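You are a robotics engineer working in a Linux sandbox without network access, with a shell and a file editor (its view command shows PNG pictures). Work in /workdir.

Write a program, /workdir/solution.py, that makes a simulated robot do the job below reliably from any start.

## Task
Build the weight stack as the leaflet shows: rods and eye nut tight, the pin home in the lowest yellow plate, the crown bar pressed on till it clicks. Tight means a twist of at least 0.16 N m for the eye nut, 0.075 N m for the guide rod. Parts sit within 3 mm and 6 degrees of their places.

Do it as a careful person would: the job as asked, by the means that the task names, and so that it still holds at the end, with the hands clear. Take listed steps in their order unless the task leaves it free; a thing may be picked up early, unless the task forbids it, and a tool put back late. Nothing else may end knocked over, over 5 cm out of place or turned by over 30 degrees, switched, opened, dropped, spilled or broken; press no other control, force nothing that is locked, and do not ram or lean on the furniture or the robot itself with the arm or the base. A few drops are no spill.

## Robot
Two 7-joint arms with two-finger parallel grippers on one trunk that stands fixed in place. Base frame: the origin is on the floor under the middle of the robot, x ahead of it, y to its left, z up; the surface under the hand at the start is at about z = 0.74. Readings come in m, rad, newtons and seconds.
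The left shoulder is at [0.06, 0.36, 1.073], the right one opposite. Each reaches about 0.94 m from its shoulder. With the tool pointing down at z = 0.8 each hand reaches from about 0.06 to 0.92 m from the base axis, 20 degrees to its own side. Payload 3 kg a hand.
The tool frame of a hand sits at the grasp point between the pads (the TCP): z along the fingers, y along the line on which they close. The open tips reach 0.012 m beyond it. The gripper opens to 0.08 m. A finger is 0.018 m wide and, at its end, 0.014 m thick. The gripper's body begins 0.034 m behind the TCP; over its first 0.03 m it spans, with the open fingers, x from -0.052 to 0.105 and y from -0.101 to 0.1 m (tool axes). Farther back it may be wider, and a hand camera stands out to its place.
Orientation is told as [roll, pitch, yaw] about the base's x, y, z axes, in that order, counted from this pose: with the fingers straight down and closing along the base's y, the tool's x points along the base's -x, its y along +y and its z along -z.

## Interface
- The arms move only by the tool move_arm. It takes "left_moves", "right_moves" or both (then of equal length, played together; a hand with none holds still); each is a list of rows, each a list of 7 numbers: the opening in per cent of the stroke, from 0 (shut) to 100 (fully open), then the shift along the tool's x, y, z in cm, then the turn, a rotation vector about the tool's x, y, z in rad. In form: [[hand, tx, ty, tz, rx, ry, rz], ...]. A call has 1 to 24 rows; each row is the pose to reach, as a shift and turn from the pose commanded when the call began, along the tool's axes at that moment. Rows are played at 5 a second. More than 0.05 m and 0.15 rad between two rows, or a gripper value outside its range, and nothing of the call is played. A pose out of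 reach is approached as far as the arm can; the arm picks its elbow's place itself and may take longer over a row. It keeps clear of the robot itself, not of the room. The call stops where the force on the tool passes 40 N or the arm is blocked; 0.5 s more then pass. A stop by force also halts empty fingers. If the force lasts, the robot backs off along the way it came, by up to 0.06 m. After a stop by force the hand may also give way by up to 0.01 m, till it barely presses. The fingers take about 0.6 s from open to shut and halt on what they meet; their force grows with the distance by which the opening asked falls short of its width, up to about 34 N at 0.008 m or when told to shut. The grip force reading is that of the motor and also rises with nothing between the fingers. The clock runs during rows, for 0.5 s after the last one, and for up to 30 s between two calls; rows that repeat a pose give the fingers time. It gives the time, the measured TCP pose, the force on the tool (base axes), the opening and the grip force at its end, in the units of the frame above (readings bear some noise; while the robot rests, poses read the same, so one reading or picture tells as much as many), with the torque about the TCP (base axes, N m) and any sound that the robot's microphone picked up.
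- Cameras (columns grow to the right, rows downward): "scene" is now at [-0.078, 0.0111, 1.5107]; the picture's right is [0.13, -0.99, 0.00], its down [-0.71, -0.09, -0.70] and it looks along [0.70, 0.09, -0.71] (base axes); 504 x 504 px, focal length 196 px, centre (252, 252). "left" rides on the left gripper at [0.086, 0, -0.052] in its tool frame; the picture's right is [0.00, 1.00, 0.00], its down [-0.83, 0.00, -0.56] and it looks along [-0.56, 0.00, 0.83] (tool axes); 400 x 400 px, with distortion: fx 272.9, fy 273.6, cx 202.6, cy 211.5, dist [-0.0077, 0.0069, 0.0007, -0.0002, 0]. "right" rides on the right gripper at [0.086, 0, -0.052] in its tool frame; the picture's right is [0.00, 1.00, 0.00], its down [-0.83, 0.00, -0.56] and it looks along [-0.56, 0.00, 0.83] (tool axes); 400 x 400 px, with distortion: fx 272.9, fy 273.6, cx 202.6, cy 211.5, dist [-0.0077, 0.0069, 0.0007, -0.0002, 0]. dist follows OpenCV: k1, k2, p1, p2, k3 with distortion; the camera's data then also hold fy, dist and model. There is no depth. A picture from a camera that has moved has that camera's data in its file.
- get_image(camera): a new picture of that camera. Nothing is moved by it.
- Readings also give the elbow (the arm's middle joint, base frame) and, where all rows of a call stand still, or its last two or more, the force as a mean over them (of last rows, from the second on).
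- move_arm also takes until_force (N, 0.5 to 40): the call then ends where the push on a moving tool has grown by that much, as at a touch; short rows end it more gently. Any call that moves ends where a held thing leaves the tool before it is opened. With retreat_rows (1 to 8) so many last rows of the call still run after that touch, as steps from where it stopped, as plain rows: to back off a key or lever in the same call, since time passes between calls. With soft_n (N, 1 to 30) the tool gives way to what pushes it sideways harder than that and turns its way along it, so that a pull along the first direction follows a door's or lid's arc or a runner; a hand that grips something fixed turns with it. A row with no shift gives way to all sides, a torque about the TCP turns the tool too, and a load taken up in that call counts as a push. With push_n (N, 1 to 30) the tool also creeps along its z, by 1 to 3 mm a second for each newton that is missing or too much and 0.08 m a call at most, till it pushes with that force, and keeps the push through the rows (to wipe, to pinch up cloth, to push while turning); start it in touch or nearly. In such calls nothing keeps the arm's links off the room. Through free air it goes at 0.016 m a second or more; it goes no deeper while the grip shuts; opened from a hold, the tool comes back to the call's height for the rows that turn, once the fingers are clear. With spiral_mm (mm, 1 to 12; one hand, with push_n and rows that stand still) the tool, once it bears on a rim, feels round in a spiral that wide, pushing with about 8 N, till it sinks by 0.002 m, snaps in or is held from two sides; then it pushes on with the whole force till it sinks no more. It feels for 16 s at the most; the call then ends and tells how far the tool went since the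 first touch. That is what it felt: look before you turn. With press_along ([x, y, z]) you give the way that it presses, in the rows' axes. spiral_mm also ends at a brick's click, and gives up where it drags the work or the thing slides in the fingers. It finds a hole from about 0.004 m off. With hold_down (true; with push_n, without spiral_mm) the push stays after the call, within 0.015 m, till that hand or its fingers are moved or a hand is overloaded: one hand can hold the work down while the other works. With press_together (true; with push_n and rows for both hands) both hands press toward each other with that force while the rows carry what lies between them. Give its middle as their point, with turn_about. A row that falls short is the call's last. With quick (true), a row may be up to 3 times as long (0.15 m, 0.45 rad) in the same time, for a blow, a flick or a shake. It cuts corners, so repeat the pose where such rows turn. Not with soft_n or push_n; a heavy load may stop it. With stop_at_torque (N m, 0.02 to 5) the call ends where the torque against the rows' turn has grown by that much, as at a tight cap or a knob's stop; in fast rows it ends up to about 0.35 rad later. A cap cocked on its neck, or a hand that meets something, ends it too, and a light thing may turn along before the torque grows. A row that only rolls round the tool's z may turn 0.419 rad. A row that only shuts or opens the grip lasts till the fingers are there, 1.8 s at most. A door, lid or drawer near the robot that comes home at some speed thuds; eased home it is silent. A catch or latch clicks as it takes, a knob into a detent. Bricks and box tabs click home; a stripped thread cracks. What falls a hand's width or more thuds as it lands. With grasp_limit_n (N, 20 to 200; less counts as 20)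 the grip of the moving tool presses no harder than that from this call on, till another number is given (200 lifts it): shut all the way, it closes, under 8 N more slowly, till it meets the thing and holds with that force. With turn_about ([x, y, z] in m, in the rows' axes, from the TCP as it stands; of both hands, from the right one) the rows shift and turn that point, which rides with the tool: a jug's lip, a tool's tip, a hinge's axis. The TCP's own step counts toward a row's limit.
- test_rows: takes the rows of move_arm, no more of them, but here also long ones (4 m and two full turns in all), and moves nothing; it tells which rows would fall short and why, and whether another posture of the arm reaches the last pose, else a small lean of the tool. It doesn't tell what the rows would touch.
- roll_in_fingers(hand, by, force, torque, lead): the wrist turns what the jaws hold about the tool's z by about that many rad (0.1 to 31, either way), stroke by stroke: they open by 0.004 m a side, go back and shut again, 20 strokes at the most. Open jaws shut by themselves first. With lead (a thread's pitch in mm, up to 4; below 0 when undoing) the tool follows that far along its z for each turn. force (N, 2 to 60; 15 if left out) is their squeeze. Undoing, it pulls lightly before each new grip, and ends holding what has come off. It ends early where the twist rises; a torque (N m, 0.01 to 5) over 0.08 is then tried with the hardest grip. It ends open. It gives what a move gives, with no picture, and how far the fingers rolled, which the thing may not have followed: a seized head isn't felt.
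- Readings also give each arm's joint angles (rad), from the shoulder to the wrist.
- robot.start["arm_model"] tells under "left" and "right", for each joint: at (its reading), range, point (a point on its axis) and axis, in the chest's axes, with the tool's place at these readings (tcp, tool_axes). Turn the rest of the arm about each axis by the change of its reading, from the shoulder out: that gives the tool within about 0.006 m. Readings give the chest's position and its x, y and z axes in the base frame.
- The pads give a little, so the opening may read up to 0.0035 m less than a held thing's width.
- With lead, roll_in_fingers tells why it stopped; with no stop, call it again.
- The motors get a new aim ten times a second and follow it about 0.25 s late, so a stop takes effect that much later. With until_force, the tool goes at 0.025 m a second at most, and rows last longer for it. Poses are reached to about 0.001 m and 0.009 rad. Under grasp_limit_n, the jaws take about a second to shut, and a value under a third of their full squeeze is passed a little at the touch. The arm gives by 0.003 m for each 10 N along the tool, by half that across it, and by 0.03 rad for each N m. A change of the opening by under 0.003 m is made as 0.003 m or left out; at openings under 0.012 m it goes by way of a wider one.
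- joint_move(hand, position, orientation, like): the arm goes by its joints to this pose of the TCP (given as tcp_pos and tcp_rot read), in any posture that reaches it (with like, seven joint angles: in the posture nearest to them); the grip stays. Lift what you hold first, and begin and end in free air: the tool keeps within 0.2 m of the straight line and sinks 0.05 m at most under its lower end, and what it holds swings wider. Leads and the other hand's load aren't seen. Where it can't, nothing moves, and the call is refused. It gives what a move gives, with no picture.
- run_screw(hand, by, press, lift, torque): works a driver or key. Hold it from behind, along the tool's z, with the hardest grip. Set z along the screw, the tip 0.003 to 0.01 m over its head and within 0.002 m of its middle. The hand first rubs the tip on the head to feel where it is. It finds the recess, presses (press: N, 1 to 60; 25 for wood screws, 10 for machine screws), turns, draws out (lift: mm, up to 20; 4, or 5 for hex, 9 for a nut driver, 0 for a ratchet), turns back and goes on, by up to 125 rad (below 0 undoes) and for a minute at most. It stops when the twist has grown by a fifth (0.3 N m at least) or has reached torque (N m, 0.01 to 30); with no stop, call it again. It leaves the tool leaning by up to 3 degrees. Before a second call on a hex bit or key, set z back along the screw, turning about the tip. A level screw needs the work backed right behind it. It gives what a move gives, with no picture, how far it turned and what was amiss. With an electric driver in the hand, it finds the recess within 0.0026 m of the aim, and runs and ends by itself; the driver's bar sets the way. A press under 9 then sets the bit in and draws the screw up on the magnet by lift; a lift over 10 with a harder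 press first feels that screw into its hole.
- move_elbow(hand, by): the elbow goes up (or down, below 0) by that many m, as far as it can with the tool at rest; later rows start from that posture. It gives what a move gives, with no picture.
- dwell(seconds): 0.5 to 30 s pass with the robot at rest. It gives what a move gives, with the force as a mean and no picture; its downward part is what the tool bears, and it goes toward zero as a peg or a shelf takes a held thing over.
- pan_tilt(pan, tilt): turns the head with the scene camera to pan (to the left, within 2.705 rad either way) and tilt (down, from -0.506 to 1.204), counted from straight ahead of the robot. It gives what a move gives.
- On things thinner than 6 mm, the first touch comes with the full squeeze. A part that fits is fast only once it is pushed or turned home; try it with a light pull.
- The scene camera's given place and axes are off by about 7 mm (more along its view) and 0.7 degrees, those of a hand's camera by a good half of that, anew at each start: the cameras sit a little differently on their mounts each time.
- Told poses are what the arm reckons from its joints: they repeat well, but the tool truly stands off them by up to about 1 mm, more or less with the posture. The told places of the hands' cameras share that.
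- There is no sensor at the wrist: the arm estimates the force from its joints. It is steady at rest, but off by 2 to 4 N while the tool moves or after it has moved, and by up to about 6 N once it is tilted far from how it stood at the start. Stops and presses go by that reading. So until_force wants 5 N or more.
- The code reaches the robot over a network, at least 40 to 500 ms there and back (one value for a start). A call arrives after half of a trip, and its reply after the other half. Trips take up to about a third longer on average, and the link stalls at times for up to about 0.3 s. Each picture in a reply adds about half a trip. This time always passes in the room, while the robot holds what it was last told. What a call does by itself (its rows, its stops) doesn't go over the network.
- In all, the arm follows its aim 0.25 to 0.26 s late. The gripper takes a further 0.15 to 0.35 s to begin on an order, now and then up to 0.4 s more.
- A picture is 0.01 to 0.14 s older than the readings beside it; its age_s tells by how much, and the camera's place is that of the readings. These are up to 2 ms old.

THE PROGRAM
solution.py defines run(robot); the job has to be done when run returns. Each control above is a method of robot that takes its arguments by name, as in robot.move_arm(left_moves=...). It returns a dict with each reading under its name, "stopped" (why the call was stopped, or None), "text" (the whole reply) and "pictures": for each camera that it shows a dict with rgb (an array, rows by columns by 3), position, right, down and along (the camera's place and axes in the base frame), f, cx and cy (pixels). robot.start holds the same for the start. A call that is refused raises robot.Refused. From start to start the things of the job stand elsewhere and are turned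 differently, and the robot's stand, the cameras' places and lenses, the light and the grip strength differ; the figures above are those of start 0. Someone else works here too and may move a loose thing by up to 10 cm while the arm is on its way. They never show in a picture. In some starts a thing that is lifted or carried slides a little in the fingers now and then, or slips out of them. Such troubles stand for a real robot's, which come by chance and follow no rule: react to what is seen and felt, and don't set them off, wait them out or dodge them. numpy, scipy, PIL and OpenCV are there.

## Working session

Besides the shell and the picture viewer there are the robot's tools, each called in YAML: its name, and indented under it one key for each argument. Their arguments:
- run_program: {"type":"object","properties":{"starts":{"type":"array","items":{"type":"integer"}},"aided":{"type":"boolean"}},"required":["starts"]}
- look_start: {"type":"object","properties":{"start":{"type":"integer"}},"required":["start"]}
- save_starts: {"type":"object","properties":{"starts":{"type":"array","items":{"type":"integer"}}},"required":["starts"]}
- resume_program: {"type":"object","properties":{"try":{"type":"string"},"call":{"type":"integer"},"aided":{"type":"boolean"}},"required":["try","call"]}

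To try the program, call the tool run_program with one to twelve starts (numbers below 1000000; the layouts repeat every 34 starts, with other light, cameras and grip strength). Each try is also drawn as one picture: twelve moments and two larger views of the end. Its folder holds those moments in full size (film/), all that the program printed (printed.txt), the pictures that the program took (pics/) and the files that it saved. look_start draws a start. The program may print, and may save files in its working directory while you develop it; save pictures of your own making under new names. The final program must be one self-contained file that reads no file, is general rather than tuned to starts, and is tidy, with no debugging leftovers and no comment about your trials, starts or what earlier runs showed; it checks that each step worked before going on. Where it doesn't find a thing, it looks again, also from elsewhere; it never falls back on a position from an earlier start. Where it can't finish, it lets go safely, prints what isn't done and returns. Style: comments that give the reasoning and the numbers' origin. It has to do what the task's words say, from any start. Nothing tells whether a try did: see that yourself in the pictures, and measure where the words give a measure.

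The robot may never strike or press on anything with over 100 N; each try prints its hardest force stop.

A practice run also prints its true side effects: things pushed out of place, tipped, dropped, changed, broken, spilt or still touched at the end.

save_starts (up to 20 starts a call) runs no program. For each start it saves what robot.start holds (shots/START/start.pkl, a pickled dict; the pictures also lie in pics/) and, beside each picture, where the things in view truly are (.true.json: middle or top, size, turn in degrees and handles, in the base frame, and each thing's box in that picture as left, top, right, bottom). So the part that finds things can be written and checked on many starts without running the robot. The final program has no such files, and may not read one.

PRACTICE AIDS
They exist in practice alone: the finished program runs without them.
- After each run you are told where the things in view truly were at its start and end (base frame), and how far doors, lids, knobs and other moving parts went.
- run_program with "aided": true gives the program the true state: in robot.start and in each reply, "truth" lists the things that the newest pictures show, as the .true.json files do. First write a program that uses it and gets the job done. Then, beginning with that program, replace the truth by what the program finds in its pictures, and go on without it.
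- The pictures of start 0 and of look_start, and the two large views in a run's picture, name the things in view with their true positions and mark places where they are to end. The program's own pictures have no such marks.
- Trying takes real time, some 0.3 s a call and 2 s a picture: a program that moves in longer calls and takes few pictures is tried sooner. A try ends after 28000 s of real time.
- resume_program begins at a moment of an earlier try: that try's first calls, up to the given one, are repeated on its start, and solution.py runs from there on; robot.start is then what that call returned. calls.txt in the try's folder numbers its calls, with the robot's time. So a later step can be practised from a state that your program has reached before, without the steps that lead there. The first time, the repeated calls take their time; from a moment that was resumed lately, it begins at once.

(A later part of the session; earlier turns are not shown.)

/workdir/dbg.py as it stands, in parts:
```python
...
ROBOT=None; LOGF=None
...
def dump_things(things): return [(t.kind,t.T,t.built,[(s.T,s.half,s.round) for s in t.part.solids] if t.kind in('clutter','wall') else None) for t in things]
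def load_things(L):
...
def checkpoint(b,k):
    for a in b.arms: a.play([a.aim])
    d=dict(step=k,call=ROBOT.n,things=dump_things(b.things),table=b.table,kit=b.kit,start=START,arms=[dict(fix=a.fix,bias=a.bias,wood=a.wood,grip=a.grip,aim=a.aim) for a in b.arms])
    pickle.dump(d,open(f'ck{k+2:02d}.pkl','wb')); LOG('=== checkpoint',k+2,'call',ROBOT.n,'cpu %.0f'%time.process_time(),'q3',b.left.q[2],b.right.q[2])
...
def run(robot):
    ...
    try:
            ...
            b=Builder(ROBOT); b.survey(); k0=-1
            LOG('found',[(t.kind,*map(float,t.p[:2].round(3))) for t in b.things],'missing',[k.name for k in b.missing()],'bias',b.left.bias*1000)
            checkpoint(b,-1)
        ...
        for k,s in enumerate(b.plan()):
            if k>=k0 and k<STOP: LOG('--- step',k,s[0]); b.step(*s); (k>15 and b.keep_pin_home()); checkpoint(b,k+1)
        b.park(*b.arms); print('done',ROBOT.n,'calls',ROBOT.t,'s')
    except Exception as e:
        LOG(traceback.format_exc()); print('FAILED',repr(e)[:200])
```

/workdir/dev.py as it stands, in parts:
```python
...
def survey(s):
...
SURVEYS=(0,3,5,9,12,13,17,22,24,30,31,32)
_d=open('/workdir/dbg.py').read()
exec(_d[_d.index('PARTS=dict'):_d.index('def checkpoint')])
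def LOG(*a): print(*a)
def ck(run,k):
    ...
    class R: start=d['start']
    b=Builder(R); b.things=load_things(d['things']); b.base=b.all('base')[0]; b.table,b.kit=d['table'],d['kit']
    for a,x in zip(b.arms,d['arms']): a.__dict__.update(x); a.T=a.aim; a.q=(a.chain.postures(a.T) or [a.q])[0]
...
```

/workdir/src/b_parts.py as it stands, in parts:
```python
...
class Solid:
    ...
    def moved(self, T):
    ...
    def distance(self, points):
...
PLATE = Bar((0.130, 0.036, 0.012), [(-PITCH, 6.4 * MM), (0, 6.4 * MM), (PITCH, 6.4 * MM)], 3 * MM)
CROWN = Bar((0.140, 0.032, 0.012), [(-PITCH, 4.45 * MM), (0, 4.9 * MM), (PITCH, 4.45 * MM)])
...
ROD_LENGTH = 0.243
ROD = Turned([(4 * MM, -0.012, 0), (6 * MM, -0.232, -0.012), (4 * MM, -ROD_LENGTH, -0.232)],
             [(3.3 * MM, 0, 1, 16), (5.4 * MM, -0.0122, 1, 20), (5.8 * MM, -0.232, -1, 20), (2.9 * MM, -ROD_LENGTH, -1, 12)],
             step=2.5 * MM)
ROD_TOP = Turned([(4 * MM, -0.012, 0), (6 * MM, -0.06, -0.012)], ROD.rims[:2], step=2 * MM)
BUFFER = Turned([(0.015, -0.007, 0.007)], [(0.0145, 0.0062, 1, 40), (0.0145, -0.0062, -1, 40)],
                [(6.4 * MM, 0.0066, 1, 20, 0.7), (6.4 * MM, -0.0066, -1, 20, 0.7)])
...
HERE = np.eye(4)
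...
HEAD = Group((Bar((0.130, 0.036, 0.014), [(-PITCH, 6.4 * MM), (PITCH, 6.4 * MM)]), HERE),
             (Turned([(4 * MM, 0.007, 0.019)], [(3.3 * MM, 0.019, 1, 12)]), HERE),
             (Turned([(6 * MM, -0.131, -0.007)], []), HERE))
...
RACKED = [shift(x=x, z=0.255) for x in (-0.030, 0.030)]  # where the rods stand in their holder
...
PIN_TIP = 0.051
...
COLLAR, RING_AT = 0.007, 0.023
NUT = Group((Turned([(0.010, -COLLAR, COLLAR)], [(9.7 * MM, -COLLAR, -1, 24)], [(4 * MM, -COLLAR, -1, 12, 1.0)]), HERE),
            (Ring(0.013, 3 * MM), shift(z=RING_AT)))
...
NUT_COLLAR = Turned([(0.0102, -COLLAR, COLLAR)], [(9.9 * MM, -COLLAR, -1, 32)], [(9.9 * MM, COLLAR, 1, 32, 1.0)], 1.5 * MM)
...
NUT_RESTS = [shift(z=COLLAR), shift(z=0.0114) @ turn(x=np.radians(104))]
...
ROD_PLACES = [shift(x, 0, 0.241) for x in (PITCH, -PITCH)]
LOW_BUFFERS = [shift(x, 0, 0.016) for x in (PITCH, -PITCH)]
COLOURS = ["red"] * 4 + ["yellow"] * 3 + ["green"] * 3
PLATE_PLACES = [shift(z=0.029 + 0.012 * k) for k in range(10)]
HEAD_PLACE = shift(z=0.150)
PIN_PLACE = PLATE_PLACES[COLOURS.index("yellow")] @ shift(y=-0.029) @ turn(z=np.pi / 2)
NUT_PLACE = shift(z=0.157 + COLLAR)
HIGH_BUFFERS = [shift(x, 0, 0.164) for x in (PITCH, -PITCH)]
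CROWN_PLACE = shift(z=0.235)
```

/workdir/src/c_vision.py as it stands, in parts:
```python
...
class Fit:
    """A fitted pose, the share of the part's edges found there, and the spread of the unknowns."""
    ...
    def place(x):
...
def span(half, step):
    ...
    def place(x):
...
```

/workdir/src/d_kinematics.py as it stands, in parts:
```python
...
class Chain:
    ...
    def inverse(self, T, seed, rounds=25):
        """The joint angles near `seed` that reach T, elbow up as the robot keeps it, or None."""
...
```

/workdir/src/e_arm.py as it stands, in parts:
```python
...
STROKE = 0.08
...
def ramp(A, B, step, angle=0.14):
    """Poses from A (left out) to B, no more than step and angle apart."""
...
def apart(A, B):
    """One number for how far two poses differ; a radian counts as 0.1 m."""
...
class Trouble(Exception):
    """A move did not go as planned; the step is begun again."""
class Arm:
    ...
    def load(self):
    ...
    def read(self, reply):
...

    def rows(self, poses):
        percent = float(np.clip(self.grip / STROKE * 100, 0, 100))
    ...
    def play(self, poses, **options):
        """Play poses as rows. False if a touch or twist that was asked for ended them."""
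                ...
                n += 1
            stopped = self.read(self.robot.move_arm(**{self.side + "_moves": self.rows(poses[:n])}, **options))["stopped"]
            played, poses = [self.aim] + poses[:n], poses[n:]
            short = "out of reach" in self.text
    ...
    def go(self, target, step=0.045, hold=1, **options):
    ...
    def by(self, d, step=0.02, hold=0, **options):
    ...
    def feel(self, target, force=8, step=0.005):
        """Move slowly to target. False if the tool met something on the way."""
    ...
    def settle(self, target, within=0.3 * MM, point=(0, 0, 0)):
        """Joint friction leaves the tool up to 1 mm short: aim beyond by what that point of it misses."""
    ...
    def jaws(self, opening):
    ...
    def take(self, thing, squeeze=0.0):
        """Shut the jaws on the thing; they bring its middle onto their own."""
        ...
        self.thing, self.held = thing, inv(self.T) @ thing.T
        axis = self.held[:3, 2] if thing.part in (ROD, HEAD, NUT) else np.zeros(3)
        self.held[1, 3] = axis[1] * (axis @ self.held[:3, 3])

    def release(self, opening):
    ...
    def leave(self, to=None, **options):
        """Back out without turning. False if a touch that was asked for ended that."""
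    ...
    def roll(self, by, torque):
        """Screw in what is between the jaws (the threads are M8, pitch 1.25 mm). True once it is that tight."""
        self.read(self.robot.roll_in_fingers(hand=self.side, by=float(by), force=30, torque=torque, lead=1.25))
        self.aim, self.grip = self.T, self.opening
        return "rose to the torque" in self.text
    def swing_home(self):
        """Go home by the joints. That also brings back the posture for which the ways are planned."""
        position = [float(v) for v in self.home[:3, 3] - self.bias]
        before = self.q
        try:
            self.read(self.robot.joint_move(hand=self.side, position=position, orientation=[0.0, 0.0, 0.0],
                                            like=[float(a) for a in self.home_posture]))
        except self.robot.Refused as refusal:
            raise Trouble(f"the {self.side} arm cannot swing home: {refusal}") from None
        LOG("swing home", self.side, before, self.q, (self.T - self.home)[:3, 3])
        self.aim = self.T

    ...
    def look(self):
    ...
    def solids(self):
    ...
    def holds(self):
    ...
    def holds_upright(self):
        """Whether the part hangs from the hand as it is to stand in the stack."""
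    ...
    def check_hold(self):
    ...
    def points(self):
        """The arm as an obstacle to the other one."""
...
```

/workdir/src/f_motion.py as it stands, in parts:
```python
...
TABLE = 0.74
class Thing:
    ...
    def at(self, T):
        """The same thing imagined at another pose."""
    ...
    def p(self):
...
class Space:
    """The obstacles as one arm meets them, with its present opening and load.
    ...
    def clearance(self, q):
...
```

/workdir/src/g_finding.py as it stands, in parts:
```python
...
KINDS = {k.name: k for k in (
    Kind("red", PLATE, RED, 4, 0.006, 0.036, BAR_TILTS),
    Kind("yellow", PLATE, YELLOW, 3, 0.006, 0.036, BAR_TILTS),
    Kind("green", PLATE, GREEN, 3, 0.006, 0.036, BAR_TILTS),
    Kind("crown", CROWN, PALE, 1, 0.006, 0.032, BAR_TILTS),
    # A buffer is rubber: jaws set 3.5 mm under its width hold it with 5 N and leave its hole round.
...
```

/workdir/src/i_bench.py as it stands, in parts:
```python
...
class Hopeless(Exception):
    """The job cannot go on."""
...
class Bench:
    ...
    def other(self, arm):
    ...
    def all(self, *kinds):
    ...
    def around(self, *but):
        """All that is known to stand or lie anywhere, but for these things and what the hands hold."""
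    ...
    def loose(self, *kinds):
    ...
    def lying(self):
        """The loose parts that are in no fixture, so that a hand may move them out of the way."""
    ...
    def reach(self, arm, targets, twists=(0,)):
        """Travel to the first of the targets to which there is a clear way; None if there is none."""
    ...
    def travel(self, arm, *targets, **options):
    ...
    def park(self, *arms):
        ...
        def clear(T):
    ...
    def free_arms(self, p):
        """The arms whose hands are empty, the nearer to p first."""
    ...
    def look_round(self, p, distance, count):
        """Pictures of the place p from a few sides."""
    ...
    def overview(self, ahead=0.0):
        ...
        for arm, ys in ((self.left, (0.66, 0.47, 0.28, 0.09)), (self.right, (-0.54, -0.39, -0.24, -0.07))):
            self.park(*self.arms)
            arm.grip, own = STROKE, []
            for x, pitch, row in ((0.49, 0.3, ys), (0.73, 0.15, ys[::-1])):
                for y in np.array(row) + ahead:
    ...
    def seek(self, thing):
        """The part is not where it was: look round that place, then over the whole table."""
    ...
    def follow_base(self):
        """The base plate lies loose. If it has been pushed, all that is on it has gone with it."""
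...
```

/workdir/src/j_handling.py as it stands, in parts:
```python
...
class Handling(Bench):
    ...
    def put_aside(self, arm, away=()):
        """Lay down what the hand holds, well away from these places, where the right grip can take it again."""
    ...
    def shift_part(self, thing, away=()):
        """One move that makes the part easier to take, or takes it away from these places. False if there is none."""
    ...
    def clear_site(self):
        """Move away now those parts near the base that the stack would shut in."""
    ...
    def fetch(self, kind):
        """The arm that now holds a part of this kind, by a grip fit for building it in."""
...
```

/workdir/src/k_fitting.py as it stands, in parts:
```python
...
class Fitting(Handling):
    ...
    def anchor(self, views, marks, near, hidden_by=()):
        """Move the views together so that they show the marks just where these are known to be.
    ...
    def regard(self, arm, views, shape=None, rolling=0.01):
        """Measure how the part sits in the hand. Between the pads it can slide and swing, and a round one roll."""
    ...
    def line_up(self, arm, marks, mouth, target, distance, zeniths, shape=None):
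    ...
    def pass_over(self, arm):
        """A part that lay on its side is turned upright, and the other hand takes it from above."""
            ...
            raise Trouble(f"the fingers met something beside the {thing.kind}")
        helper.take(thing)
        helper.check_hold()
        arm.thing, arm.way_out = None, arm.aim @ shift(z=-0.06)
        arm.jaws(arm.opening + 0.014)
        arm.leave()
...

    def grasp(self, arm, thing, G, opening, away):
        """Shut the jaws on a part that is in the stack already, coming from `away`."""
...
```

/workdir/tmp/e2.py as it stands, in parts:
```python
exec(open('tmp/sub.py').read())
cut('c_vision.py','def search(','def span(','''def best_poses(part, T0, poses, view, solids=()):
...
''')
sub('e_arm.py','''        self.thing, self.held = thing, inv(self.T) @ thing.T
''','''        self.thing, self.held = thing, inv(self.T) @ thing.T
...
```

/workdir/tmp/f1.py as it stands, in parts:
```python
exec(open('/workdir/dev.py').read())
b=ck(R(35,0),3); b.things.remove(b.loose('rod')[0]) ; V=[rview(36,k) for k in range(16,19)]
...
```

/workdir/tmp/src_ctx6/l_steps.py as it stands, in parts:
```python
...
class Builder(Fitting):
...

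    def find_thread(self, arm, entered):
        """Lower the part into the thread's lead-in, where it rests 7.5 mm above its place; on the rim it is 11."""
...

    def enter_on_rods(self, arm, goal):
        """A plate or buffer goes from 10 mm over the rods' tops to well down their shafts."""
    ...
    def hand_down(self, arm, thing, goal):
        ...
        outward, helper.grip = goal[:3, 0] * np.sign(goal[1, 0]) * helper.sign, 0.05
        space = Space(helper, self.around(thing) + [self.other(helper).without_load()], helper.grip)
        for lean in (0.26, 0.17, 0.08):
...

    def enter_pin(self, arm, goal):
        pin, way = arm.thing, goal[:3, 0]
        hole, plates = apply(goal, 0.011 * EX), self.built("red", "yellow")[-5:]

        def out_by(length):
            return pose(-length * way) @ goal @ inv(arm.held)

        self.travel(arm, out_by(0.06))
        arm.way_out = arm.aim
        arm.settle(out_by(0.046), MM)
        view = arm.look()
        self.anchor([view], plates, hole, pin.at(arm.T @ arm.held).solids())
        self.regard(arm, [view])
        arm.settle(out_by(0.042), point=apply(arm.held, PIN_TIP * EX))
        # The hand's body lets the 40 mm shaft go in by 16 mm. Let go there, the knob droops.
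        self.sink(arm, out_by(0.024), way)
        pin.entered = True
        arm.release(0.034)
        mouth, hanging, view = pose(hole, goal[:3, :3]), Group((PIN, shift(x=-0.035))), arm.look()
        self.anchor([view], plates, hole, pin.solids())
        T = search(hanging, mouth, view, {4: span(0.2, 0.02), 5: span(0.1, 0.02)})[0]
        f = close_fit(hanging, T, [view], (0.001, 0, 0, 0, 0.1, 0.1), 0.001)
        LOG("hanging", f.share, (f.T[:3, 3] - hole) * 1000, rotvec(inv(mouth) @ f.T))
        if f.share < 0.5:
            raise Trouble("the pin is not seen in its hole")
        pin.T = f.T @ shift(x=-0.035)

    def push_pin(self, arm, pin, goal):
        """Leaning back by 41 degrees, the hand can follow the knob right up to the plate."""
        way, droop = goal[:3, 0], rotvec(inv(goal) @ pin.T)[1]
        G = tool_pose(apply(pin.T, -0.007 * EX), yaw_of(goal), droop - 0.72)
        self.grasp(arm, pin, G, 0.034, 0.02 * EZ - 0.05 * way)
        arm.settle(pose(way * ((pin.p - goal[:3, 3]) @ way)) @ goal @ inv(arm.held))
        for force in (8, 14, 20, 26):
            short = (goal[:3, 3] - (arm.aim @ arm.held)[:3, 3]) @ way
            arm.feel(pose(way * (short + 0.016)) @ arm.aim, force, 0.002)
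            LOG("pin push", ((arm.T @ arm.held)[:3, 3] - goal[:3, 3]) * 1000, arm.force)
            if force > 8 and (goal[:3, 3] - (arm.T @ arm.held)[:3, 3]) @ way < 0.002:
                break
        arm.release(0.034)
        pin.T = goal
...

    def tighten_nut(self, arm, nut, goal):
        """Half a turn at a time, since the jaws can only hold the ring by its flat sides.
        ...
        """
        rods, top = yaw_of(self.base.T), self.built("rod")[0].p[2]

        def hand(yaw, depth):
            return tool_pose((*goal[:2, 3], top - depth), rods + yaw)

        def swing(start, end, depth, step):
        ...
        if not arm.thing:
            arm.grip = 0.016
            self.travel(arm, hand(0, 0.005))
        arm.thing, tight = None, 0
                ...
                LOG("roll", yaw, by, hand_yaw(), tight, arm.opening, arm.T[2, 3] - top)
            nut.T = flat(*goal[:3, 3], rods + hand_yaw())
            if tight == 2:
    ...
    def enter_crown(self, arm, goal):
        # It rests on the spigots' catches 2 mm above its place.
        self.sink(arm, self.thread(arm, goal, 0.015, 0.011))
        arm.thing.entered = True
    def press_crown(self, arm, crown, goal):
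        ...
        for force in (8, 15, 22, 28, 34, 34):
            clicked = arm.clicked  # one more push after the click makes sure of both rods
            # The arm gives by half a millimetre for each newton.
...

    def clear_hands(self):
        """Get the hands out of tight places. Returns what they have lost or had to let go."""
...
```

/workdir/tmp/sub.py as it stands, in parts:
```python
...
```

```bash
cd /workdir; cat > tmp/e3.py <<'EOF'
exec(open('tmp/sub.py').read())
sub('e_arm.py','''        axis = self.held[:3, 2] if thing.part in (ROD, HEAD, NUT) else np.zeros(3)
        self.held[1, 3] = axis[1] * (axis @ self.held[:3, 3])
''','''        self.held[1, 3] = 0
''',
'''            stopped = self.read(self.robot.move_arm(**{self.side + "_moves": self.rows(poses[:n])}, **options))["stopped"]
''','''            stopped = self.call(self.robot.move_arm, **{self.side + "_moves": self.rows(poses[:n])}, **options)["stopped"]
''',
'''    def rows(self, poses):''','''    def call(self, control, **arguments):
        try:
            return self.read(control(**arguments))
        except self.robot.Refused as refusal:
            raise Trouble(f"{self.side} arm: {refusal}") from None

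    def rows(self, poses):''',
'''        self.read(self.robot.roll_in_fingers(hand=self.side, by=float(by), force=30, torque=torque, lead=1.25))
''','''        self.call(self.robot.roll_in_fingers, hand=self.side, by=float(by), force=30, torque=torque, lead=1.25)
''',
'''        position = [float(v) for v in self.home[:3, 3] - self.bias]
        before = self.q
        try:
            self.read(self.robot.joint_move(hand=self.side, position=position, orientation=[0.0, 0.0, 0.0],
                                            like=[float(a) for a in self.home_posture]))
        except self.robot.Refused as refusal:
            raise Trouble(f"the {self.side} arm cannot swing home: {refusal}") from None
        LOG("swing home", self.side, before, self.q, (self.T - self.home)[:3, 3])
''','''        LOG("swing home", self.side, self.q - self.home_posture)
        self.call(self.robot.joint_move, hand=self.side, position=(self.home[:3, 3] - self.bias).tolist(),
                  orientation=[0.0, 0.0, 0.0], like=self.home_posture.tolist())
        LOG("   swung", self.q - self.home_posture, (self.T - self.home)[:3, 3])
''')
sub('k_fitting.py','''        helper.take(thing)
        helper.check_hold()
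        arm.thing, arm.way_out = None, arm.aim @ shift(z=-0.06)
''','''        arm.way_out = arm.aim @ shift(z=-0.06)
        helper.take(thing)
        helper.check_hold()
        arm.thing = None
''','''    def grasp(self,''','''    def poke(self, arm, G, tip):
        """How far below G the tool gets before the held part meets something."""
        arm.by((G[2, 3] - arm.aim[2, 3]) * EZ)
        arm.settle(G, point=tip)
        arm.feel(shift(z=-0.016) @ arm.aim, 5, 0.002)
        return G[2, 3] - arm.T[2, 3]

    def find_thread(self, arm, G, tip, rim):
        """Lower the part from G into the thread's lead-in, which is 3.5 mm deeper than the `rim`.

        The lead-in takes a part from about 1.2 mm off. After a miss, places round about are tried.
        """
        for radius, count in ((0, 1), (0.0018, 6), (0, 1), (0.0034, 12)):
            # The part can swing between the pads, so it is likeliest to be off along the tool's x.
            for a in sorted(np.arange(count) * 2 * np.pi / count, key=lambda a: abs(np.sin(a))):
                depth = self.poke(arm, pose(radius * unit(rot(a * EZ) @ G[:3, 0] * (1, 1, 0))) @ G, tip)
                if 0.5 * MM < depth - rim < 2.8 * MM:  # it may be on the lead-in's slope
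                    arm.feel(shift(z=-0.005) @ arm.aim, 5, 0.001)
                LOG("poke", arm.thing.kind, radius, a, (depth - rim) * 1000, (G[2, 3] - arm.T[2, 3] - rim) * 1000, arm.force)
                if G[2, 3] - arm.T[2, 3] - rim > 2.2 * MM:
                    return
                rim = min(rim, depth)
        raise Trouble(f"the {arm.thing.kind} does not find its thread")

    def start_thread(self, arm, angle):
        """Turn the part in under a light push. A light pull then tells whether the thread has caught."""
        axis, start = pose((arm.T @ arm.held)[:3, 3]), shift(z=-0.002) @ arm.aim
        arm.play([axis @ turn(z=-a) @ inv(axis) @ start for a in np.linspace(0, angle, int(angle / 0.1) + 2)])
        arm.by((arm.T[2, 3] - arm.aim[2, 3]) * EZ, hold=1)
        z = arm.T[2, 3]
        free = arm.feel(shift(z=0.005) @ arm.aim, 5, 0.001)
        LOG("pull", arm.thing.kind, free, (arm.T[2, 3] - z) * 1000, arm.force)
        if free:
            raise Trouble(f"the {arm.thing.kind}'s thread has not caught")
        arm.thing.entered = True

    def grasp(self,''')
cut('l_steps.py','    def find_thread(','    def enter_on_rods(','''    free_strokes = 0  # half turns that the nut can still make before it may seat

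    def enter_rod(self, arm, goal):
        foot = apply(goal, -(ROD_LENGTH - 0.011) * EZ)  # the mouth of the hole

        def upright(height):
            """The tool's pose with the rod upright and its end so high over the mouth."""
            P = arm.aim @ arm.held
            return frame(foot + (ROD_LENGTH + height) * EZ, EZ, P[:3, 0]) @ inv(arm.held)

        self.travel(arm, *[pose(foot + 0.025 * EZ - R @ apply(arm.held, -ROD_LENGTH * EZ), R)
                           for R in (rot(a * EZ) @ DOWN for a in (0, 0.5, -0.5))])
        arm.way_out = arm.aim
        arm.check_hold()
        self.regard(arm, [arm.look()])
        arm.settle(upright(0.01), MM)
        self.line_up(arm, [self.base] + self.built("rod"), foot, foot + 0.04 * EZ, 0.22, (1.0, 0.8))
        # Pictures tell the height of the rod's end least well, so that is felt on the plate beside the hole.
        tip = apply(arm.held, -ROD_LENGTH * EZ)
        rim = self.poke(arm, pose(0.011 * unit((self.base.p - foot) * (1, 1, 0))) @ upright(0.008), tip)
        LOG("rim", (rim - 0.008) * 1000)
        self.find_thread(arm, upright(0.011 - rim), tip, 0.003)
        self.start_thread(arm, min(2.6, arm.q[6] - arm.chain.low[6] - 0.2))
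        rod = arm.thing
        arm.release(0.035)
        rod.T = shift(z=0.007) @ goal

    def tighten_rod(self, arm, rod, goal):
        """The rod may have swung in the hand, so it is taken anew with the tool along it."""
        yaw = yaw_of(arm.T) - np.pi if norm(arm.T[:3, 3] - rod.p) < 0.05 else 0
        self.grasp(arm, rod, tool_pose(rod.p - 0.024 * EZ, yaw), 0.035, 0.06 * EZ)
        arm.thing, rod.T = None, goal
        # 0.13 N m leaves a margin over the task's 0.075. The thread takes six turns, a call about three.
        if not any(arm.roll(31, 0.13) for _ in range(4)):
            raise Trouble("the rod does not come tight")
        arm.jaws(0.035)
        arm.leave()

    def thread(self, arm, goal, entry, depth):
        """Set the held part over the rods, `entry` above its place. Returns the tool's pose `depth` lower."""
        thing, rods = arm.thing, self.built("rod")
        spins = np.arange(16) * np.pi / 8 if thing.part is BUFFER else (0, np.pi)
        places = [shift(z=entry) @ goal @ turn(z=a) for a in spins]
        bare = Space(arm, self.around(), arm.opening + 0.014)

        def over(P, y):
            return shift(z=0.055) @ P @ inv(arm.held) @ shift(y=y)

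        def sinks(P):
            return bare.hand(shift(z=-depth) @ P @ inv(arm.held)) >= -0.003

        self.park(self.other(arm))
        # The camera goes to the arm's own side, which leaves the other side to the other hand.
        for P in sorted(places, key=lambda P: -arm.sign * (P @ inv(arm.held))[1, 0]):
            if sinks(P) and self.reach(arm, [over(P, 0.04)]) is not None:
                break
        else:
            raise Trouble(f"no way to bring the {thing.kind} over the rods")
        arm.play([arm.aim])
        arm.check_hold()
        views, hidden = [arm.look()], []
        self.regard(arm, views)
        if not sinks(P):
            raise Trouble(f"the {thing.kind} has swung too far in the hand")
        for k, y in enumerate((0.04, -0.04)):
            if apart(arm.aim, over(P, y)) > 0.004:
                arm.go(over(P, y), hold=2)
                views[k:] = [arm.look()]
            hidden += [s.moved(arm.T) for s in arm.load]
        arm.check_hold()
        self.anchor(views, [Thing("rod", ROD_TOP, t.T) for t in rods], np.append(goal[:2, 3], rods[0].p[2]), hidden)
        self.regard(arm, views[1:])
        G = P @ inv(arm.held)
        arm.go(shift(z=0.02) @ G, 0.02, hold=0)
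        arm.way_out = arm.aim
        arm.settle(G, point=apply(arm.held, -0.131 * EZ * (thing.part is HEAD)))
        return shift(z=-depth) @ G

''')
sub('l_steps.py','self.other(helper).without_load()','self.other(helper).bare()')
cut('l_steps.py','    def enter_pin(','    def tighten_nut(','''    def enter_pin(self, arm, goal):
        pin, way = arm.thing, goal[:3, 0]

        def out_by(length):
            return pose(-length * way) @ goal @ inv(arm.held)

        self.park(self.other(arm))
        self.travel(arm, out_by(0.06), out_by(0.075))
        arm.way_out = arm.aim
        arm.check_hold()
        for length in (0.055, 0.046):
            arm.settle(out_by(length), MM)
            self.regard(arm, [self.look_at_hole(arm, goal, pin.at(arm.T @ arm.held))])
        arm.settle(out_by(0.042), point=apply(arm.held, PIN_TIP * EX))
        # The hand's body lets the 40 mm shaft go in by 16 mm.
        self.sink(arm, out_by(0.024), way)
        pin.entered = True
        self.let_pin_hang(arm, goal, 0.024)

    def look_at_hole(self, arm, goal, pin):
        view = arm.look()
        self.anchor([view], self.built("red", "yellow", "green"), apply(goal, 0.011 * EX), pin.solids())
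        return view

    def let_pin_hang(self, arm, goal, out):
        """Let go of the pin part way in, and see how its knob then droops."""
        pin = arm.thing
        arm.release(0.034)
        f = self.hanging_pin(goal, self.look_at_hole(arm, goal, pin), None, (), out + span(0.004, 0.002))
        LOG("hanging", f.share, (inv(goal) @ f.T)[:3, 3] * 1000, rotvec(inv(goal) @ f.T))
        if f.share < 0.5:
            raise Trouble("the pin is not seen in its hole")
        pin.T = f.T

    def push_pin(self, arm, pin, goal):
        """Leaning back by 41 degrees, the hand can follow the knob right up to the plate.

        Lifting a knob that droops far uses up some of that lean; the pin then takes a further grip.
        """
        way = goal[:3, 0]

        def short(T):
            return (goal[:3, 3] - T[:3, 3]) @ way

        for _ in range(3):
            droop = np.arcsin(pin.T[2, 0])
            G = tool_pose(apply(pin.T, -0.007 * EX), yaw_of(pin.T), -0.72 - np.clip(droop, 0, 0.12))
            self.grasp(arm, pin, G, 0.034, 0.02 * EZ - 0.05 * way)
            arm.settle(pose(-way * short(pin.T)) @ goal @ inv(arm.held))
            if droop < 0.15:
                break
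            out = 0.004 + 0.06 * (droop - 0.12)
            self.sink(arm, pose(-way * out) @ goal @ inv(arm.held), way)
            self.let_pin_hang(arm, goal, out)
        else:
            raise Trouble("the pin keeps drooping")
        for force in (8, 14, 20, 26):
            arm.feel(pose(way * (short(arm.aim @ arm.held) + 0.016)) @ arm.aim, force, 0.002)
            LOG("pin push", ((arm.T @ arm.held)[:3, 3] - goal[:3, 3]) * 1000, arm.force)
            if force > 8 and short(arm.T @ arm.held) < 0.002:
                break
        arm.release(0.034)
        pin.T = goal
        arm.leave()

    def enter_nut(self, arm, goal):
        """The thread takes six turns: begun at this angle, the ring comes home inside the window."""
        nut, mouth, rods = arm.thing, goal[:3, 3] + 0.012 * EZ, yaw_of(self.base.T)

        def upright(height, yaw):
            P = frame(goal[:3, 3] + height * EZ, EZ, (tool_pose(mouth, rods + yaw) @ arm.held)[:3, 0])
            return P @ inv(arm.held)

        self.park(self.other(arm))
        self.travel(arm, upright(0.06, np.pi / 2))
        arm.way_out = arm.aim
        arm.check_hold()
        arm.settle(upright(0.018, np.pi / 2), MM)
        found = self.line_up(arm, self.built("head", "rod"), mouth, mouth, 0.25, (1.25, 1.05), NUT_COLLAR)
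        # On the stud's top the nut is 11 mm above its place.
        self.find_thread(arm, upright(0.014, 0.25), apply(arm.held, -COLLAR * EZ), 0.003)
        self.start_thread(arm, 0.25 + WINDOW)
        nut.T, self.free_strokes = flat(*apply(found, goal[:3, 3]), rods - WINDOW), 11

''')
sub('l_steps.py','''        rods, top = yaw_of(self.base.T), self.built("rod")[0].p[2]

        def hand(yaw, depth):
            return tool_pose((*goal[:2, 3], top - depth), rods + yaw)
''','''        rods, top, stud = yaw_of(self.base.T), self.built("rod")[0].p[2], np.append(nut.p[:2], goal[2, 3])

        def hand(yaw, depth):
            return tool_pose((*stud[:2], top - depth), rods + yaw)
''','''            arm.grip = 0.016
            self.travel(arm, hand(0, 0.005))''','''            self.park(*self.arms)
            arm.grip = 0.016
            self.travel(arm, hand(0, 0.005))''',
'nut.T = flat(*goal[:3, 3], rods + hand_yaw())','nut.T = flat(*stud, rods + hand_yaw())',
'''        # It rests on the spigots' catches 2 mm above its place.
''','''        self.left.clicked = self.right.clicked = False
        # It rests on the spigots' catches 2 mm above its place.
''','''            clicked = arm.clicked  #''','''            clicked = self.left.clicked or self.right.clicked  #''')
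cut('l_steps.py','    def clear_hands(',None,'''    def lose(self, thing):
        thing.lost, thing.entered = thing.p, False
        if thing.part in (ROD, HEAD):  # it may have dropped back into its fixture
            thing.T = thing.resting

    def clear_hands(self):
        """Get the hands out of tight places, letting go of what is in its hole or is not held well."""
        def let_go(arm):
            thing = arm.thing
            if thing and not thing.entered and thing is not self.other(arm).thing:
                thing.T, arm.thing = arm.T @ arm.held, None
                self.lose(thing)
            arm.release(min(STROKE, arm.opening + 0.012))

        for arm in self.arms:
            arm.play([arm.aim])
            if not arm.thing and arm.squeeze > 2 or arm.thing and (arm.thing.entered or not arm.holds()):
                let_go(arm)
        if self.left.thing and self.left.thing is self.right.thing:
            let_go(self.right if self.left.holds_upright() else self.left)
        for arm in sorted(self.arms, key=lambda arm: arm.thing is not None):
            if not arm.leave(until_force=15):
                let_go(arm)
                arm.leave()

    def recover(self, kind=None, thing=None, place=HERE):
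        """After trouble: empty the hands, and find again what they have lost."""
        self.clear_hands()
        goal = self.base.T @ place
        # What slipped over its place may well have gone in.
        if thing and thing.lost is not None and norm((thing.lost - goal[:3, 3])[:2]) < 0.03:
            thing.lost, thing.entered, thing.T = None, True, goal
        for arm in self.arms:
            if arm.thing and not (arm.thing.kind == kind and arm.thing.part in (ROD, HEAD) and arm.holds_upright()):
                self.put_aside(arm)
        self.park(*self.arms)
        for lost in [t for t in self.things if t.lost is not None]:
            self.seek(lost)
        for fallen in self.lying():
            if fallen.kind != kind and fallen.askew and norm(fallen.p - self.base.p) < 0.2 and fallen in self.things:
                self.shift_part(fallen)

    def step(self, kind, place, enter, drive, thing=None):
        """Build in a part of this kind, or go on with the given one."""
        troubled = thing is not None
        for _ in range(10):
            try:
                if troubled:
                    self.recover(kind, thing, place)
                if self.drift > 0.003 or troubled:
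                    self.drift = 0.0
                    self.follow_base()
                goal = self.base.T @ place
                if troubled and thing and thing.entered:
                    if self.sits(thing, goal) and drive in (self.hand_down, self.let_slide):
                        break
                    if not thing.entered:
                        self.lose(thing)
                        self.seek(thing)
                if thing and thing.entered:
                    arm = self.free_arms(goal[:3, 3])[0]
                else:
                    arm = self.fetch(kind)
                    thing = arm.thing
                    if thing.part in (ROD, HEAD, NUT) and not arm.holds_upright():
                        arm = self.pass_over(arm)
                    enter(arm, goal)
                if self.sits(thing, goal, drive(arm, thing, goal)):
                    break
                thing.entered = True
                raise Trouble("it is not seen at its place")
            except Trouble as trouble:
                LOG("TROUBLE", kind, trouble)
                print(f"{kind}: {trouble}; trying again")
                troubled = True
        else:
            raise Hopeless(f"the {kind} could not be put in its place")
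        thing.built = True

    def keep_pin_home(self):
        """Nothing holds the pin in its hole, so it is looked at again in each later picture of the stack."""
        goal = self.base.T @ PIN_PLACE
        for pin in self.built("pin"):
            pin.built = False
            try:
                pin.built = self.sits(pin, goal, self.latest)
            except Trouble as trouble:
                print(f"looking at the pin: {trouble}")
            if not pin.built:
                print("the pin is not seen home any more")
                pin.entered = True
                self.step("pin", PIN_PLACE, self.enter_pin, self.push_pin, pin)

    def plan(self):
        steps = [("rod", T, self.enter_rod, self.tighten_rod) for T in ROD_PLACES]
        steps += [("buffer", T, self.enter_on_rods, self.let_slide) for T in LOW_BUFFERS]
        steps += [(colour, T, self.enter_on_rods, self.hand_down) for colour, T in zip(COLOURS, PLATE_PLACES)]
        steps += [("head", HEAD_PLACE, self.enter_head, self.hand_down), ("pin", PIN_PLACE, self.enter_pin, self.push_pin),
                  ("nut", NUT_PLACE, self.enter_nut, self.tighten_nut)]
        steps += [("buffer", T, self.enter_on_rods, self.let_slide) for T in HIGH_BUFFERS]
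        return steps + [("crown", CROWN_PLACE, self.enter_crown, self.press_crown)]

    def prepare(self):
        for troubled in range(6):
            try:
                if troubled:
                    self.recover()
                return self.clear_site()
            except Trouble as trouble:
                LOG("TROUBLE", trouble)
                print(f"clearing the site: {trouble}; trying again")

    def rack_rod(self, arm):
        """Put an upright rod back into the free hole of its holder."""
        holes = [self.all("holder")[0].T @ T for T in RACKED]
        hole = max(holes, key=lambda T: min((norm(t.p - T[:3, 3]) for t in self.loose("rod")), default=0))
        G = frame(hole[:3, 3], EZ, (arm.aim @ arm.held)[:3, 0]) @ inv(arm.held)
        arm.way_out = self.travel(arm, shift(z=0.07) @ G)
        self.sink(arm, shift(z=0.002) @ G)
        arm.release(0.035)
        arm.leave()

    def wind_up(self):
        """Leave nothing in the hands, and the hands clear of everything."""
        for _ in range(3):
            try:
                self.clear_hands()
                for arm in (arm for arm in self.arms if arm.thing):
                    self.rack_rod(arm) if arm.thing.part is ROD and arm.holds_upright() else self.put_aside(arm)
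                return self.park(*self.arms)
            except Trouble as trouble:
                print(f"clearing the hands: {trouble}")


def run(robot):
    builder = Builder(robot)
    try:
        builder.survey()
        builder.prepare()
        for step in builder.plan():
            builder.step(*step)
            builder.keep_pin_home()
    except (Hopeless, Trouble) as reason:
        print(f"Giving up: {reason}.")
    builder.wind_up()
    undone = [f"{n} x {k.name}" for k in KINDS.values() if (n := k.count - len(builder.built(k.name)))]
    print("Not built in: " + ", ".join(undone) if undone else "The weight stack is built.")
''')
sub('/workdir/dbg.py','table=b.table,','',"b.table,b.kit=d['table'],d['kit']","b.kit=d['kit']","[k.name for k in b.missing()]","[k.name for k in KINDS.values() if len(b.all(k.name))<k.count]",
"""        b.park(*b.arms); print('done',ROBOT.n,'calls',ROBOT.t,'s')
    except Exception as e:
        LOG(traceback.format_exc()); print('FAILED',repr(e)[:200])""","""        b.wind_up(); print('done',ROBOT.n,'calls',ROBOT.t,'s')
    except Exception as e:
        LOG(traceback.format_exc()); print('FAILED',repr(e)[:200])
        if isinstance(e,Hopeless): b.wind_up()""",
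"(k>15 and b.keep_pin_home())","b.keep_pin_home()")
sub('/workdir/dev.py',"b.table,b.kit=d['table'],d['kit']","b.kit=d['kit']")
EOF
python3 tmp/e3.py && python3 -c "exec(open('dev.py').read())" && echo ok; python3 -m pyflakes --version
```

```text
ok
python3.13: No module named pyflakes
```

```bash
cd /workdir; cat > twin.py <<'EOF'
"""python3 twin.py WORLD SEED SLIP -> plans a whole build without the robot"""
import sys,traceback
exec(open('/workdir/dev.py').read())
world,seed,SLIP=sys.argv[1],int(sys.argv[2]),float(sys.argv[3]); VERB=len(sys.argv)>4
rng=np.random.default_rng(seed); EV=[]
def LOG(*a):
    s=' '.join(np.array2string(x,precision=3,suppress_small=True) if isinstance(x,np.ndarray) else f'{x:.3f}' if isinstance(x,float) else str(x) for x in a)
    if a[0] in('TROUBLE','put aside','drag','SLIP','HIT','back off','void','pass','topple','resurvey') or VERB: sys.stdout.write(f'  [{time.process_time():.0f}] {s[:200]}\n'); sys.stdout.flush()
def print(*a): pass
def make(world):
    if not world.startswith('w'):
        n,s=world.split('_'); return ck(R(int(n),int(s)),1)
    s=int(world[1:]); b=ck(R(37,11),1); W,tb=pickle.load(open(f'/workdir/tmp/w{s}.pkl','rb'))
    b.things=load_things([(k,T,False,so) for k,T,so in W]); b.base=b.all('base')[0]
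    b.kit=(tb[0]+.02,tb[1]-.06,b.all('stand')[0].p[1]-.13,tb[3]-.02); return b
b=make(world); POOL=[]; N=dict(calls=0,looks=0)
for a in b.arms: a.q=a.home_posture; a.T=a.aim=a.home; a.opening=a.grip=.08; a.squeeze=0; a.doom=None; a.text=''
def drop(arm):
    t=arm.thing; k=KINDS[t.kind]; p=apply(arm.T@arm.held,t.skin[:,:3].mean(0)); others=b.around()+POOL
    for i in range(400):
        if t.part is NUT: rest=NUT_RESTS[int(rng.random()<.85)]
        elif t.part is ROD: rest=shift(z=.006)@turn(y=np.pi/2)@shift(z=.12)
        elif t.part is HEAD: rest=shift(z=.0186)@turn(x=1.475)@turn(z=np.pi*rng.integers(2))
        elif t.part in(PLATE,CROWN) and rng.random()<.15: rest=shift(z=k.width/2)@turn(x=np.pi/2)
        else: rest=shift(z=k.height)
        xy=p[:2]+rng.normal(0,.02+i*.001+.05*(t.part in(ROD,HEAD)),2)
        T=flat(*xy,TABLE,rng.uniform(-np.pi,np.pi))@rest; P=t.at(T).points()
        if xy[0]<b.kit[0]+.04 or xy[0]>min(b.kit[1],b.base.p[0]+.2) or not b.kit[2]<xy[1]<b.kit[3]-.03: continue
        if all((s.distance(P[:,:3])-P[:,3]).min()>.001 for o in others for s in o.solids()): break
    t.true=T; LOG('SLIP',t.kind,T[:3,3],yaw_of(T),T[2,2])
def play(s,poses,**o):
    N['calls']+=1+len(poses)//24; s.text=''
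    if s.grip>s.opening or s.squeeze==0: s.opening=s.grip; s.squeeze=0
    check=len(poses)>5 and not o
    if check: sp=Space(s,b.around()+[b.other(s)]+POOL,s.opening,[])
    for i,T in enumerate(poses):
        assert norm(T[:3,3]-s.aim[:3,3])<.0501 and norm(rotvec(inv(s.aim)@T))<.42,'row too long'
        q=s.chain.inverse(T,s.q)
        if q is None: s.text='out of reach'; raise Trouble(f'{s.side} IK '+str(T[:3,3].round(3))+str(s.q.round(2))+' in '+'<'.join(f.name for f in traceback.extract_stack()[-2:-6:-1]))
        s.q=q; s.T=s.aim=T
        if check and (c:=sp.clearance(q))<-.009: LOG('HIT',s.side,c,T[:3,3],'<'.join(f.name for f in traceback.extract_stack()[-2:-7:-1])); check=False
        if s.doom is not None and s.thing:
            s.doom-=1
            if s.doom<0: s.doom=None; drop(s); s.opening=0.; s.text='left the tool'; raise Trouble('left the tool')
    if 'until_force' in o and traceback.extract_stack()[-4].name=='start_thread': return False
    return True
Arm.play=play
def take(s,t,squeeze=0.):
    s.grip=squeeze; s.thing,s.held=t,inv(s.T)@t.T; s.held[1,3]=0; up=s.holds_upright(); s.squeeze=20
    s.opening={'head':.036 if up else .012,'nut':.006 if up else .0205}.get(t.kind,KINDS[t.kind].width)-.001
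    s.doom=int(rng.integers(3,14)) if traceback.extract_stack()[-2].name=='pick' and rng.random()<SLIP else None
Arm.take=take
_jaws=Arm.jaws
def jaws(s,o):
    _jaws(s,o)
    if o==0 and traceback.extract_stack()[-2].name=='take_ring': s.opening=.0055; s.squeeze=20
Arm.jaws=jaws
def roll(s,by,torque):
    s.squeeze=0; s.grip=s.opening=.014
    if by>5: return True
    N['rolled']=N.get('rolled',0)+by; s.play(ramp(s.aim,s.aim@turn(z=by),.01,.3)); return N['rolled']>1.6
Arm.roll=roll
def look(s): N['looks']+=1; return 1
Arm.look=look
def swing(s): s.q=s.home_posture
Arm.swing_home=swing
def close_fit(part,T,*a,**k): return Fit(T,1.)
B=Builder
B.confirm=lambda s,t,v:True; B.regard=lambda s,*a,**k:None; B.anchor=lambda s,*a,**k:HERE
B.locate=lambda s,t,g,v: None if getattr(t,'true',None) is not None else g
def hp(s,goal,view,T,solids,outs):
    out=np.mean(outs); return Fit(goal@shift(x=.011)@turn(z=rng.uniform(-8,8)*out)@turn(y=-rng.uniform(3,13)*out*(1 if out>.02 else .5))@shift(x=-.011-out),1.)
B.hanging_pin=hp
def poke(s,arm,G,tip):
    arm.go(G); d=.008 if traceback.extract_stack()[-2].name=='enter_rod' else .0065; arm.by(-d*EZ,until_force=5); return d
B.poke=poke
def pc(s,arm,c,g): arm.clicked=True; return _pc(s,arm,c,g)
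_pc=B.press_crown; B.press_crown=pc
_seek=B.seek
def seek(s,t):
    T=getattr(t,'true',None); u=Thing(t.kind,t.part,t.T if T is None else T); POOL.append(u); _seek(s,t)
B.seek=seek
def still(s,t): s.look_round(t.p-.04*EZ,.24,2); return False
B.still_stands=still
def restock(s,views,area,kinds):
    if len(views)<2: LOG('HIT','too few views',len(views))
    new=POOL[:]; s.things+=new; POOL.clear()
    for t in new:
        if t.part is ROD:
            for e in(0,-ROD_LENGTH): LOG('stud views',len(s.look_round(apply(t.T,e*EZ),.14,2)))
B.restock=restock
B.resurvey=lambda s,a=0: LOG('resurvey')
B.follow_base=lambda s: s.look_round(s.base.p,.28,2)
_drag=B.drag
def drag(s,t,press,path): t.true=path[-1][1]; _drag(s,t,press,path); t.true=None
B.drag=drag
_top=B.topple
def topple(s,t):
    t.true=flat(*t.p[:2],TABLE+KINDS[t.kind].height,yaw_of(t.T)); r=_top(s,t); LOG('topple',r); t.true=None; return r
B.topple=topple
_po=B.pass_over
def po(s,arm): LOG('pass',arm.side,arm.thing.kind); return _po(s,arm)
B.pass_over=po
sys.stdout.write(f'== {world} seed {seed} missing {[k.name for k in KINDS.values() if len(b.all(k.name))<k.count]}\n')
k=-1
try:
    b.prepare()
    for k,st in enumerate(b.plan()):
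        LOG('step',k,st[0]); b.step(*st); b.keep_pin_home()
    b.wind_up(); res='OK'
except Exception as e:
    res=f'FAIL step {k} {e!r}'
    if not isinstance(e,Hopeless): traceback.print_exc()
    pickle.dump(dict(things=dump_things(b.things),kit=b.kit),open(f'/workdir/tmp/fail_{world}_{seed}.pkl','wb'))
sys.stdout.write(f'RESULT {world} seed {seed}: {res} cpu {time.process_time():.0f} {N}\n')
EOF
export OMP_NUM_THREADS=1 OPENBLAS_NUM_THREADS=1; (timeout 400 python3 twin.py 24_1 0 0 > tmp/t1.txt 2>&1 &) ; timeout 400 python3 twin.py 35_2 0 0 > tmp/t2.txt 2>&1; sleep 5; cat tmp/t1.txt tmp/t2.txt | cut -c1-220 | head -70
```

```text
== 24_1 seed 0 missing []
  [1] put aside pin [0.455 0.101 0.75 ] 1.571 0.000 True
  [5] drag crown right [ 0.75  -0.093  0.746] [ 0.705 -0.018  0.746] 0.000 [ 0.  0. -1.]
  [5] TROUBLE the fingertip missed the crown
  [11] drag crown right [ 0.75  -0.093  0.746] [ 0.705 -0.018  0.746] 0.000 [ 0.276  0.107 -0.955]
  [11] TROUBLE the fingertip missed the crown
  [16] drag crown right [ 0.75  -0.093  0.746] [ 0.705 -0.018  0.746] 0.000 [ 0.148 -0.02  -0.989]
  [16] TROUBLE the fingertip missed the crown
  [22] drag crown right [ 0.75  -0.093  0.746] [ 0.705 -0.018  0.746] 0.000 [ 0.139  0.054 -0.989]
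  [22] TROUBLE the fingertip missed the crown
  [26] drag crown left [ 0.75  -0.093  0.746] [ 0.705 -0.018  0.746] 0.000 [ 0.295 -0.024 -0.955]
  [26] TROUBLE the fingertip missed the crown
  [31] drag crown left [ 0.75  -0.093  0.746] [ 0.705 -0.018  0.746] 0.000 [ 0.139 -0.261 -0.955]
  [31] TROUBLE the fingertip missed the crown
  [37] put aside yellow [ 0.455 -0.399  0.746] 2.356 0.000 True
  [40] TROUBLE pin right IK [ 0.502 -0.038  0.825][ 0.73  0.4  -0.16  2.3  -1.24  0.21  1.8 ] in go<feel<grasp<push_pin
  [40] TROUBLE pin no clear way for the right arm
  [41] TROUBLE pin no clear way for the right arm
  [41] TROUBLE pin no clear way for the right arm
  [41] TROUBLE pin no clear way for the right arm
  [41] TROUBLE pin no clear way for the right arm
  [41] TROUBLE pin no clear way for the right arm
  [42] TROUBLE pin no clear way for the right arm
  [42] TROUBLE pin no clear way for the right arm
  [42] TROUBLE pin no clear way for the right arm
RESULT 24_1 seed 0: FAIL step 15 Hopeless('the pin could not be put in its place') cpu 42 {'calls': 451, 'looks': 102}
== 35_2 seed 0 missing []
  [1] put aside yellow [ 0.455 -0.175  0.746] 1.571 0.000 True
  [20] drag crown left [ 0.73  -0.039  0.746] [ 0.699 -0.036  0.746] 0.000 [ 0.  0. -1.]
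  [20] TROUBLE the fingertip missed the crown
  [38] drag crown right [ 0.73  -0.039  0.746] [ 0.699 -0.036  0.746] 0.000 [ 0.  0. -1.]
  [38] TROUBLE the fingertip missed the crown
  [58] drag crown left [ 0.73  -0.039  0.746] [ 0.699 -0.036  0.746] 0.000 [ 0.149 -0.006 -0.989]
  [58] TROUBLE the fingertip missed the crown
  [78] drag crown right [ 0.73  -0.039  0.746] [ 0.699 -0.036  0.746] 0.000 [ 0.149 -0.008 -0.989]
  [78] TROUBLE the fingertip missed the crown
  [99] drag crown left [ 0.73  -0.039  0.746] [ 0.699 -0.036  0.746] 0.000 [ 0.128 -0.077 -0.989]
  [99] TROUBLE the fingertip missed the crown
  [119] drag crown right [ 0.73  -0.039  0.746] [ 0.699 -0.036  0.746] 0.000 [ 0.135  0.064 -0.989]
  [120] TROUBLE the fingertip missed the crown
  [126] put aside yellow [ 0.48  -0.4    0.746] 2.356 0.000 True
  [128] put aside green [0.58  0.225 0.746] -0.000 0.000 True
  [129] TROUBLE pin left IK [ 0.501 -0.039  0.825][ 0.83  0.49 -0.12  2.14 -1.33  0.32  1.98] in go<feel<grasp<push_pin
  [129] TROUBLE pin left IK [ 0.485 -0.039  0.832][ 0.83  0.49 -0.12  2.14 -1.33  0.32  1.98] in go<by<leave<clear_hands
  [129] TROUBLE pin left IK [ 0.485 -0.039  0.832][ 0.83  0.49 -0.12  2.14 -1.33  0.32  1.98] in go<by<leave<clear_hands
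  [129] TROUBLE pin left IK [ 0.485 -0.039  0.832][ 0.83  0.49 -0.12  2.14 -1.33  0.32  1.98] in go<by<leave<clear_hands
  [129] TROUBLE pin left IK [ 0.485 -0.039  0.832][ 0.83  0.49 -0.12  2.14 -1.33  0.32  1.98] in go<by<leave<clear_hands
  [129] TROUBLE pin left IK [ 0.485 -0.039  0.832][ 0.83  0.49 -0.12  2.14 -1.33  0.32  1.98] in go<by<leave<clear_hands
  [129] TROUBLE pin left IK [ 0.485 -0.039  0.832][ 0.83  0.49 -0.12  2.14 -1.33  0.32  1.98] in go<by<leave<clear_hands
  [129] TROUBLE pin left IK [ 0.485 -0.039  0.832][ 0.83  0.49 -0.12  2.14 -1.33  0.32  1.98] in go<by<leave<clear_hands
  [129] TROUBLE pin left IK [ 0.485 -0.039  0.832][ 0.83  0.49 -0.12  2.14 -1.33  0.32  1.98] in go<by<leave<clear_hands
  [129] TROUBLE pin left IK [ 0.485 -0.039  0.832][ 0.83  0.49 -0.12  2.14 -1.33  0.32  1.98] in go<by<leave<clear_hands
RESULT 35_2 seed 0: FAIL step 15 Hopeless('the pin could not be put in its place') cpu 129 {'calls': 445, 'looks': 94}
```

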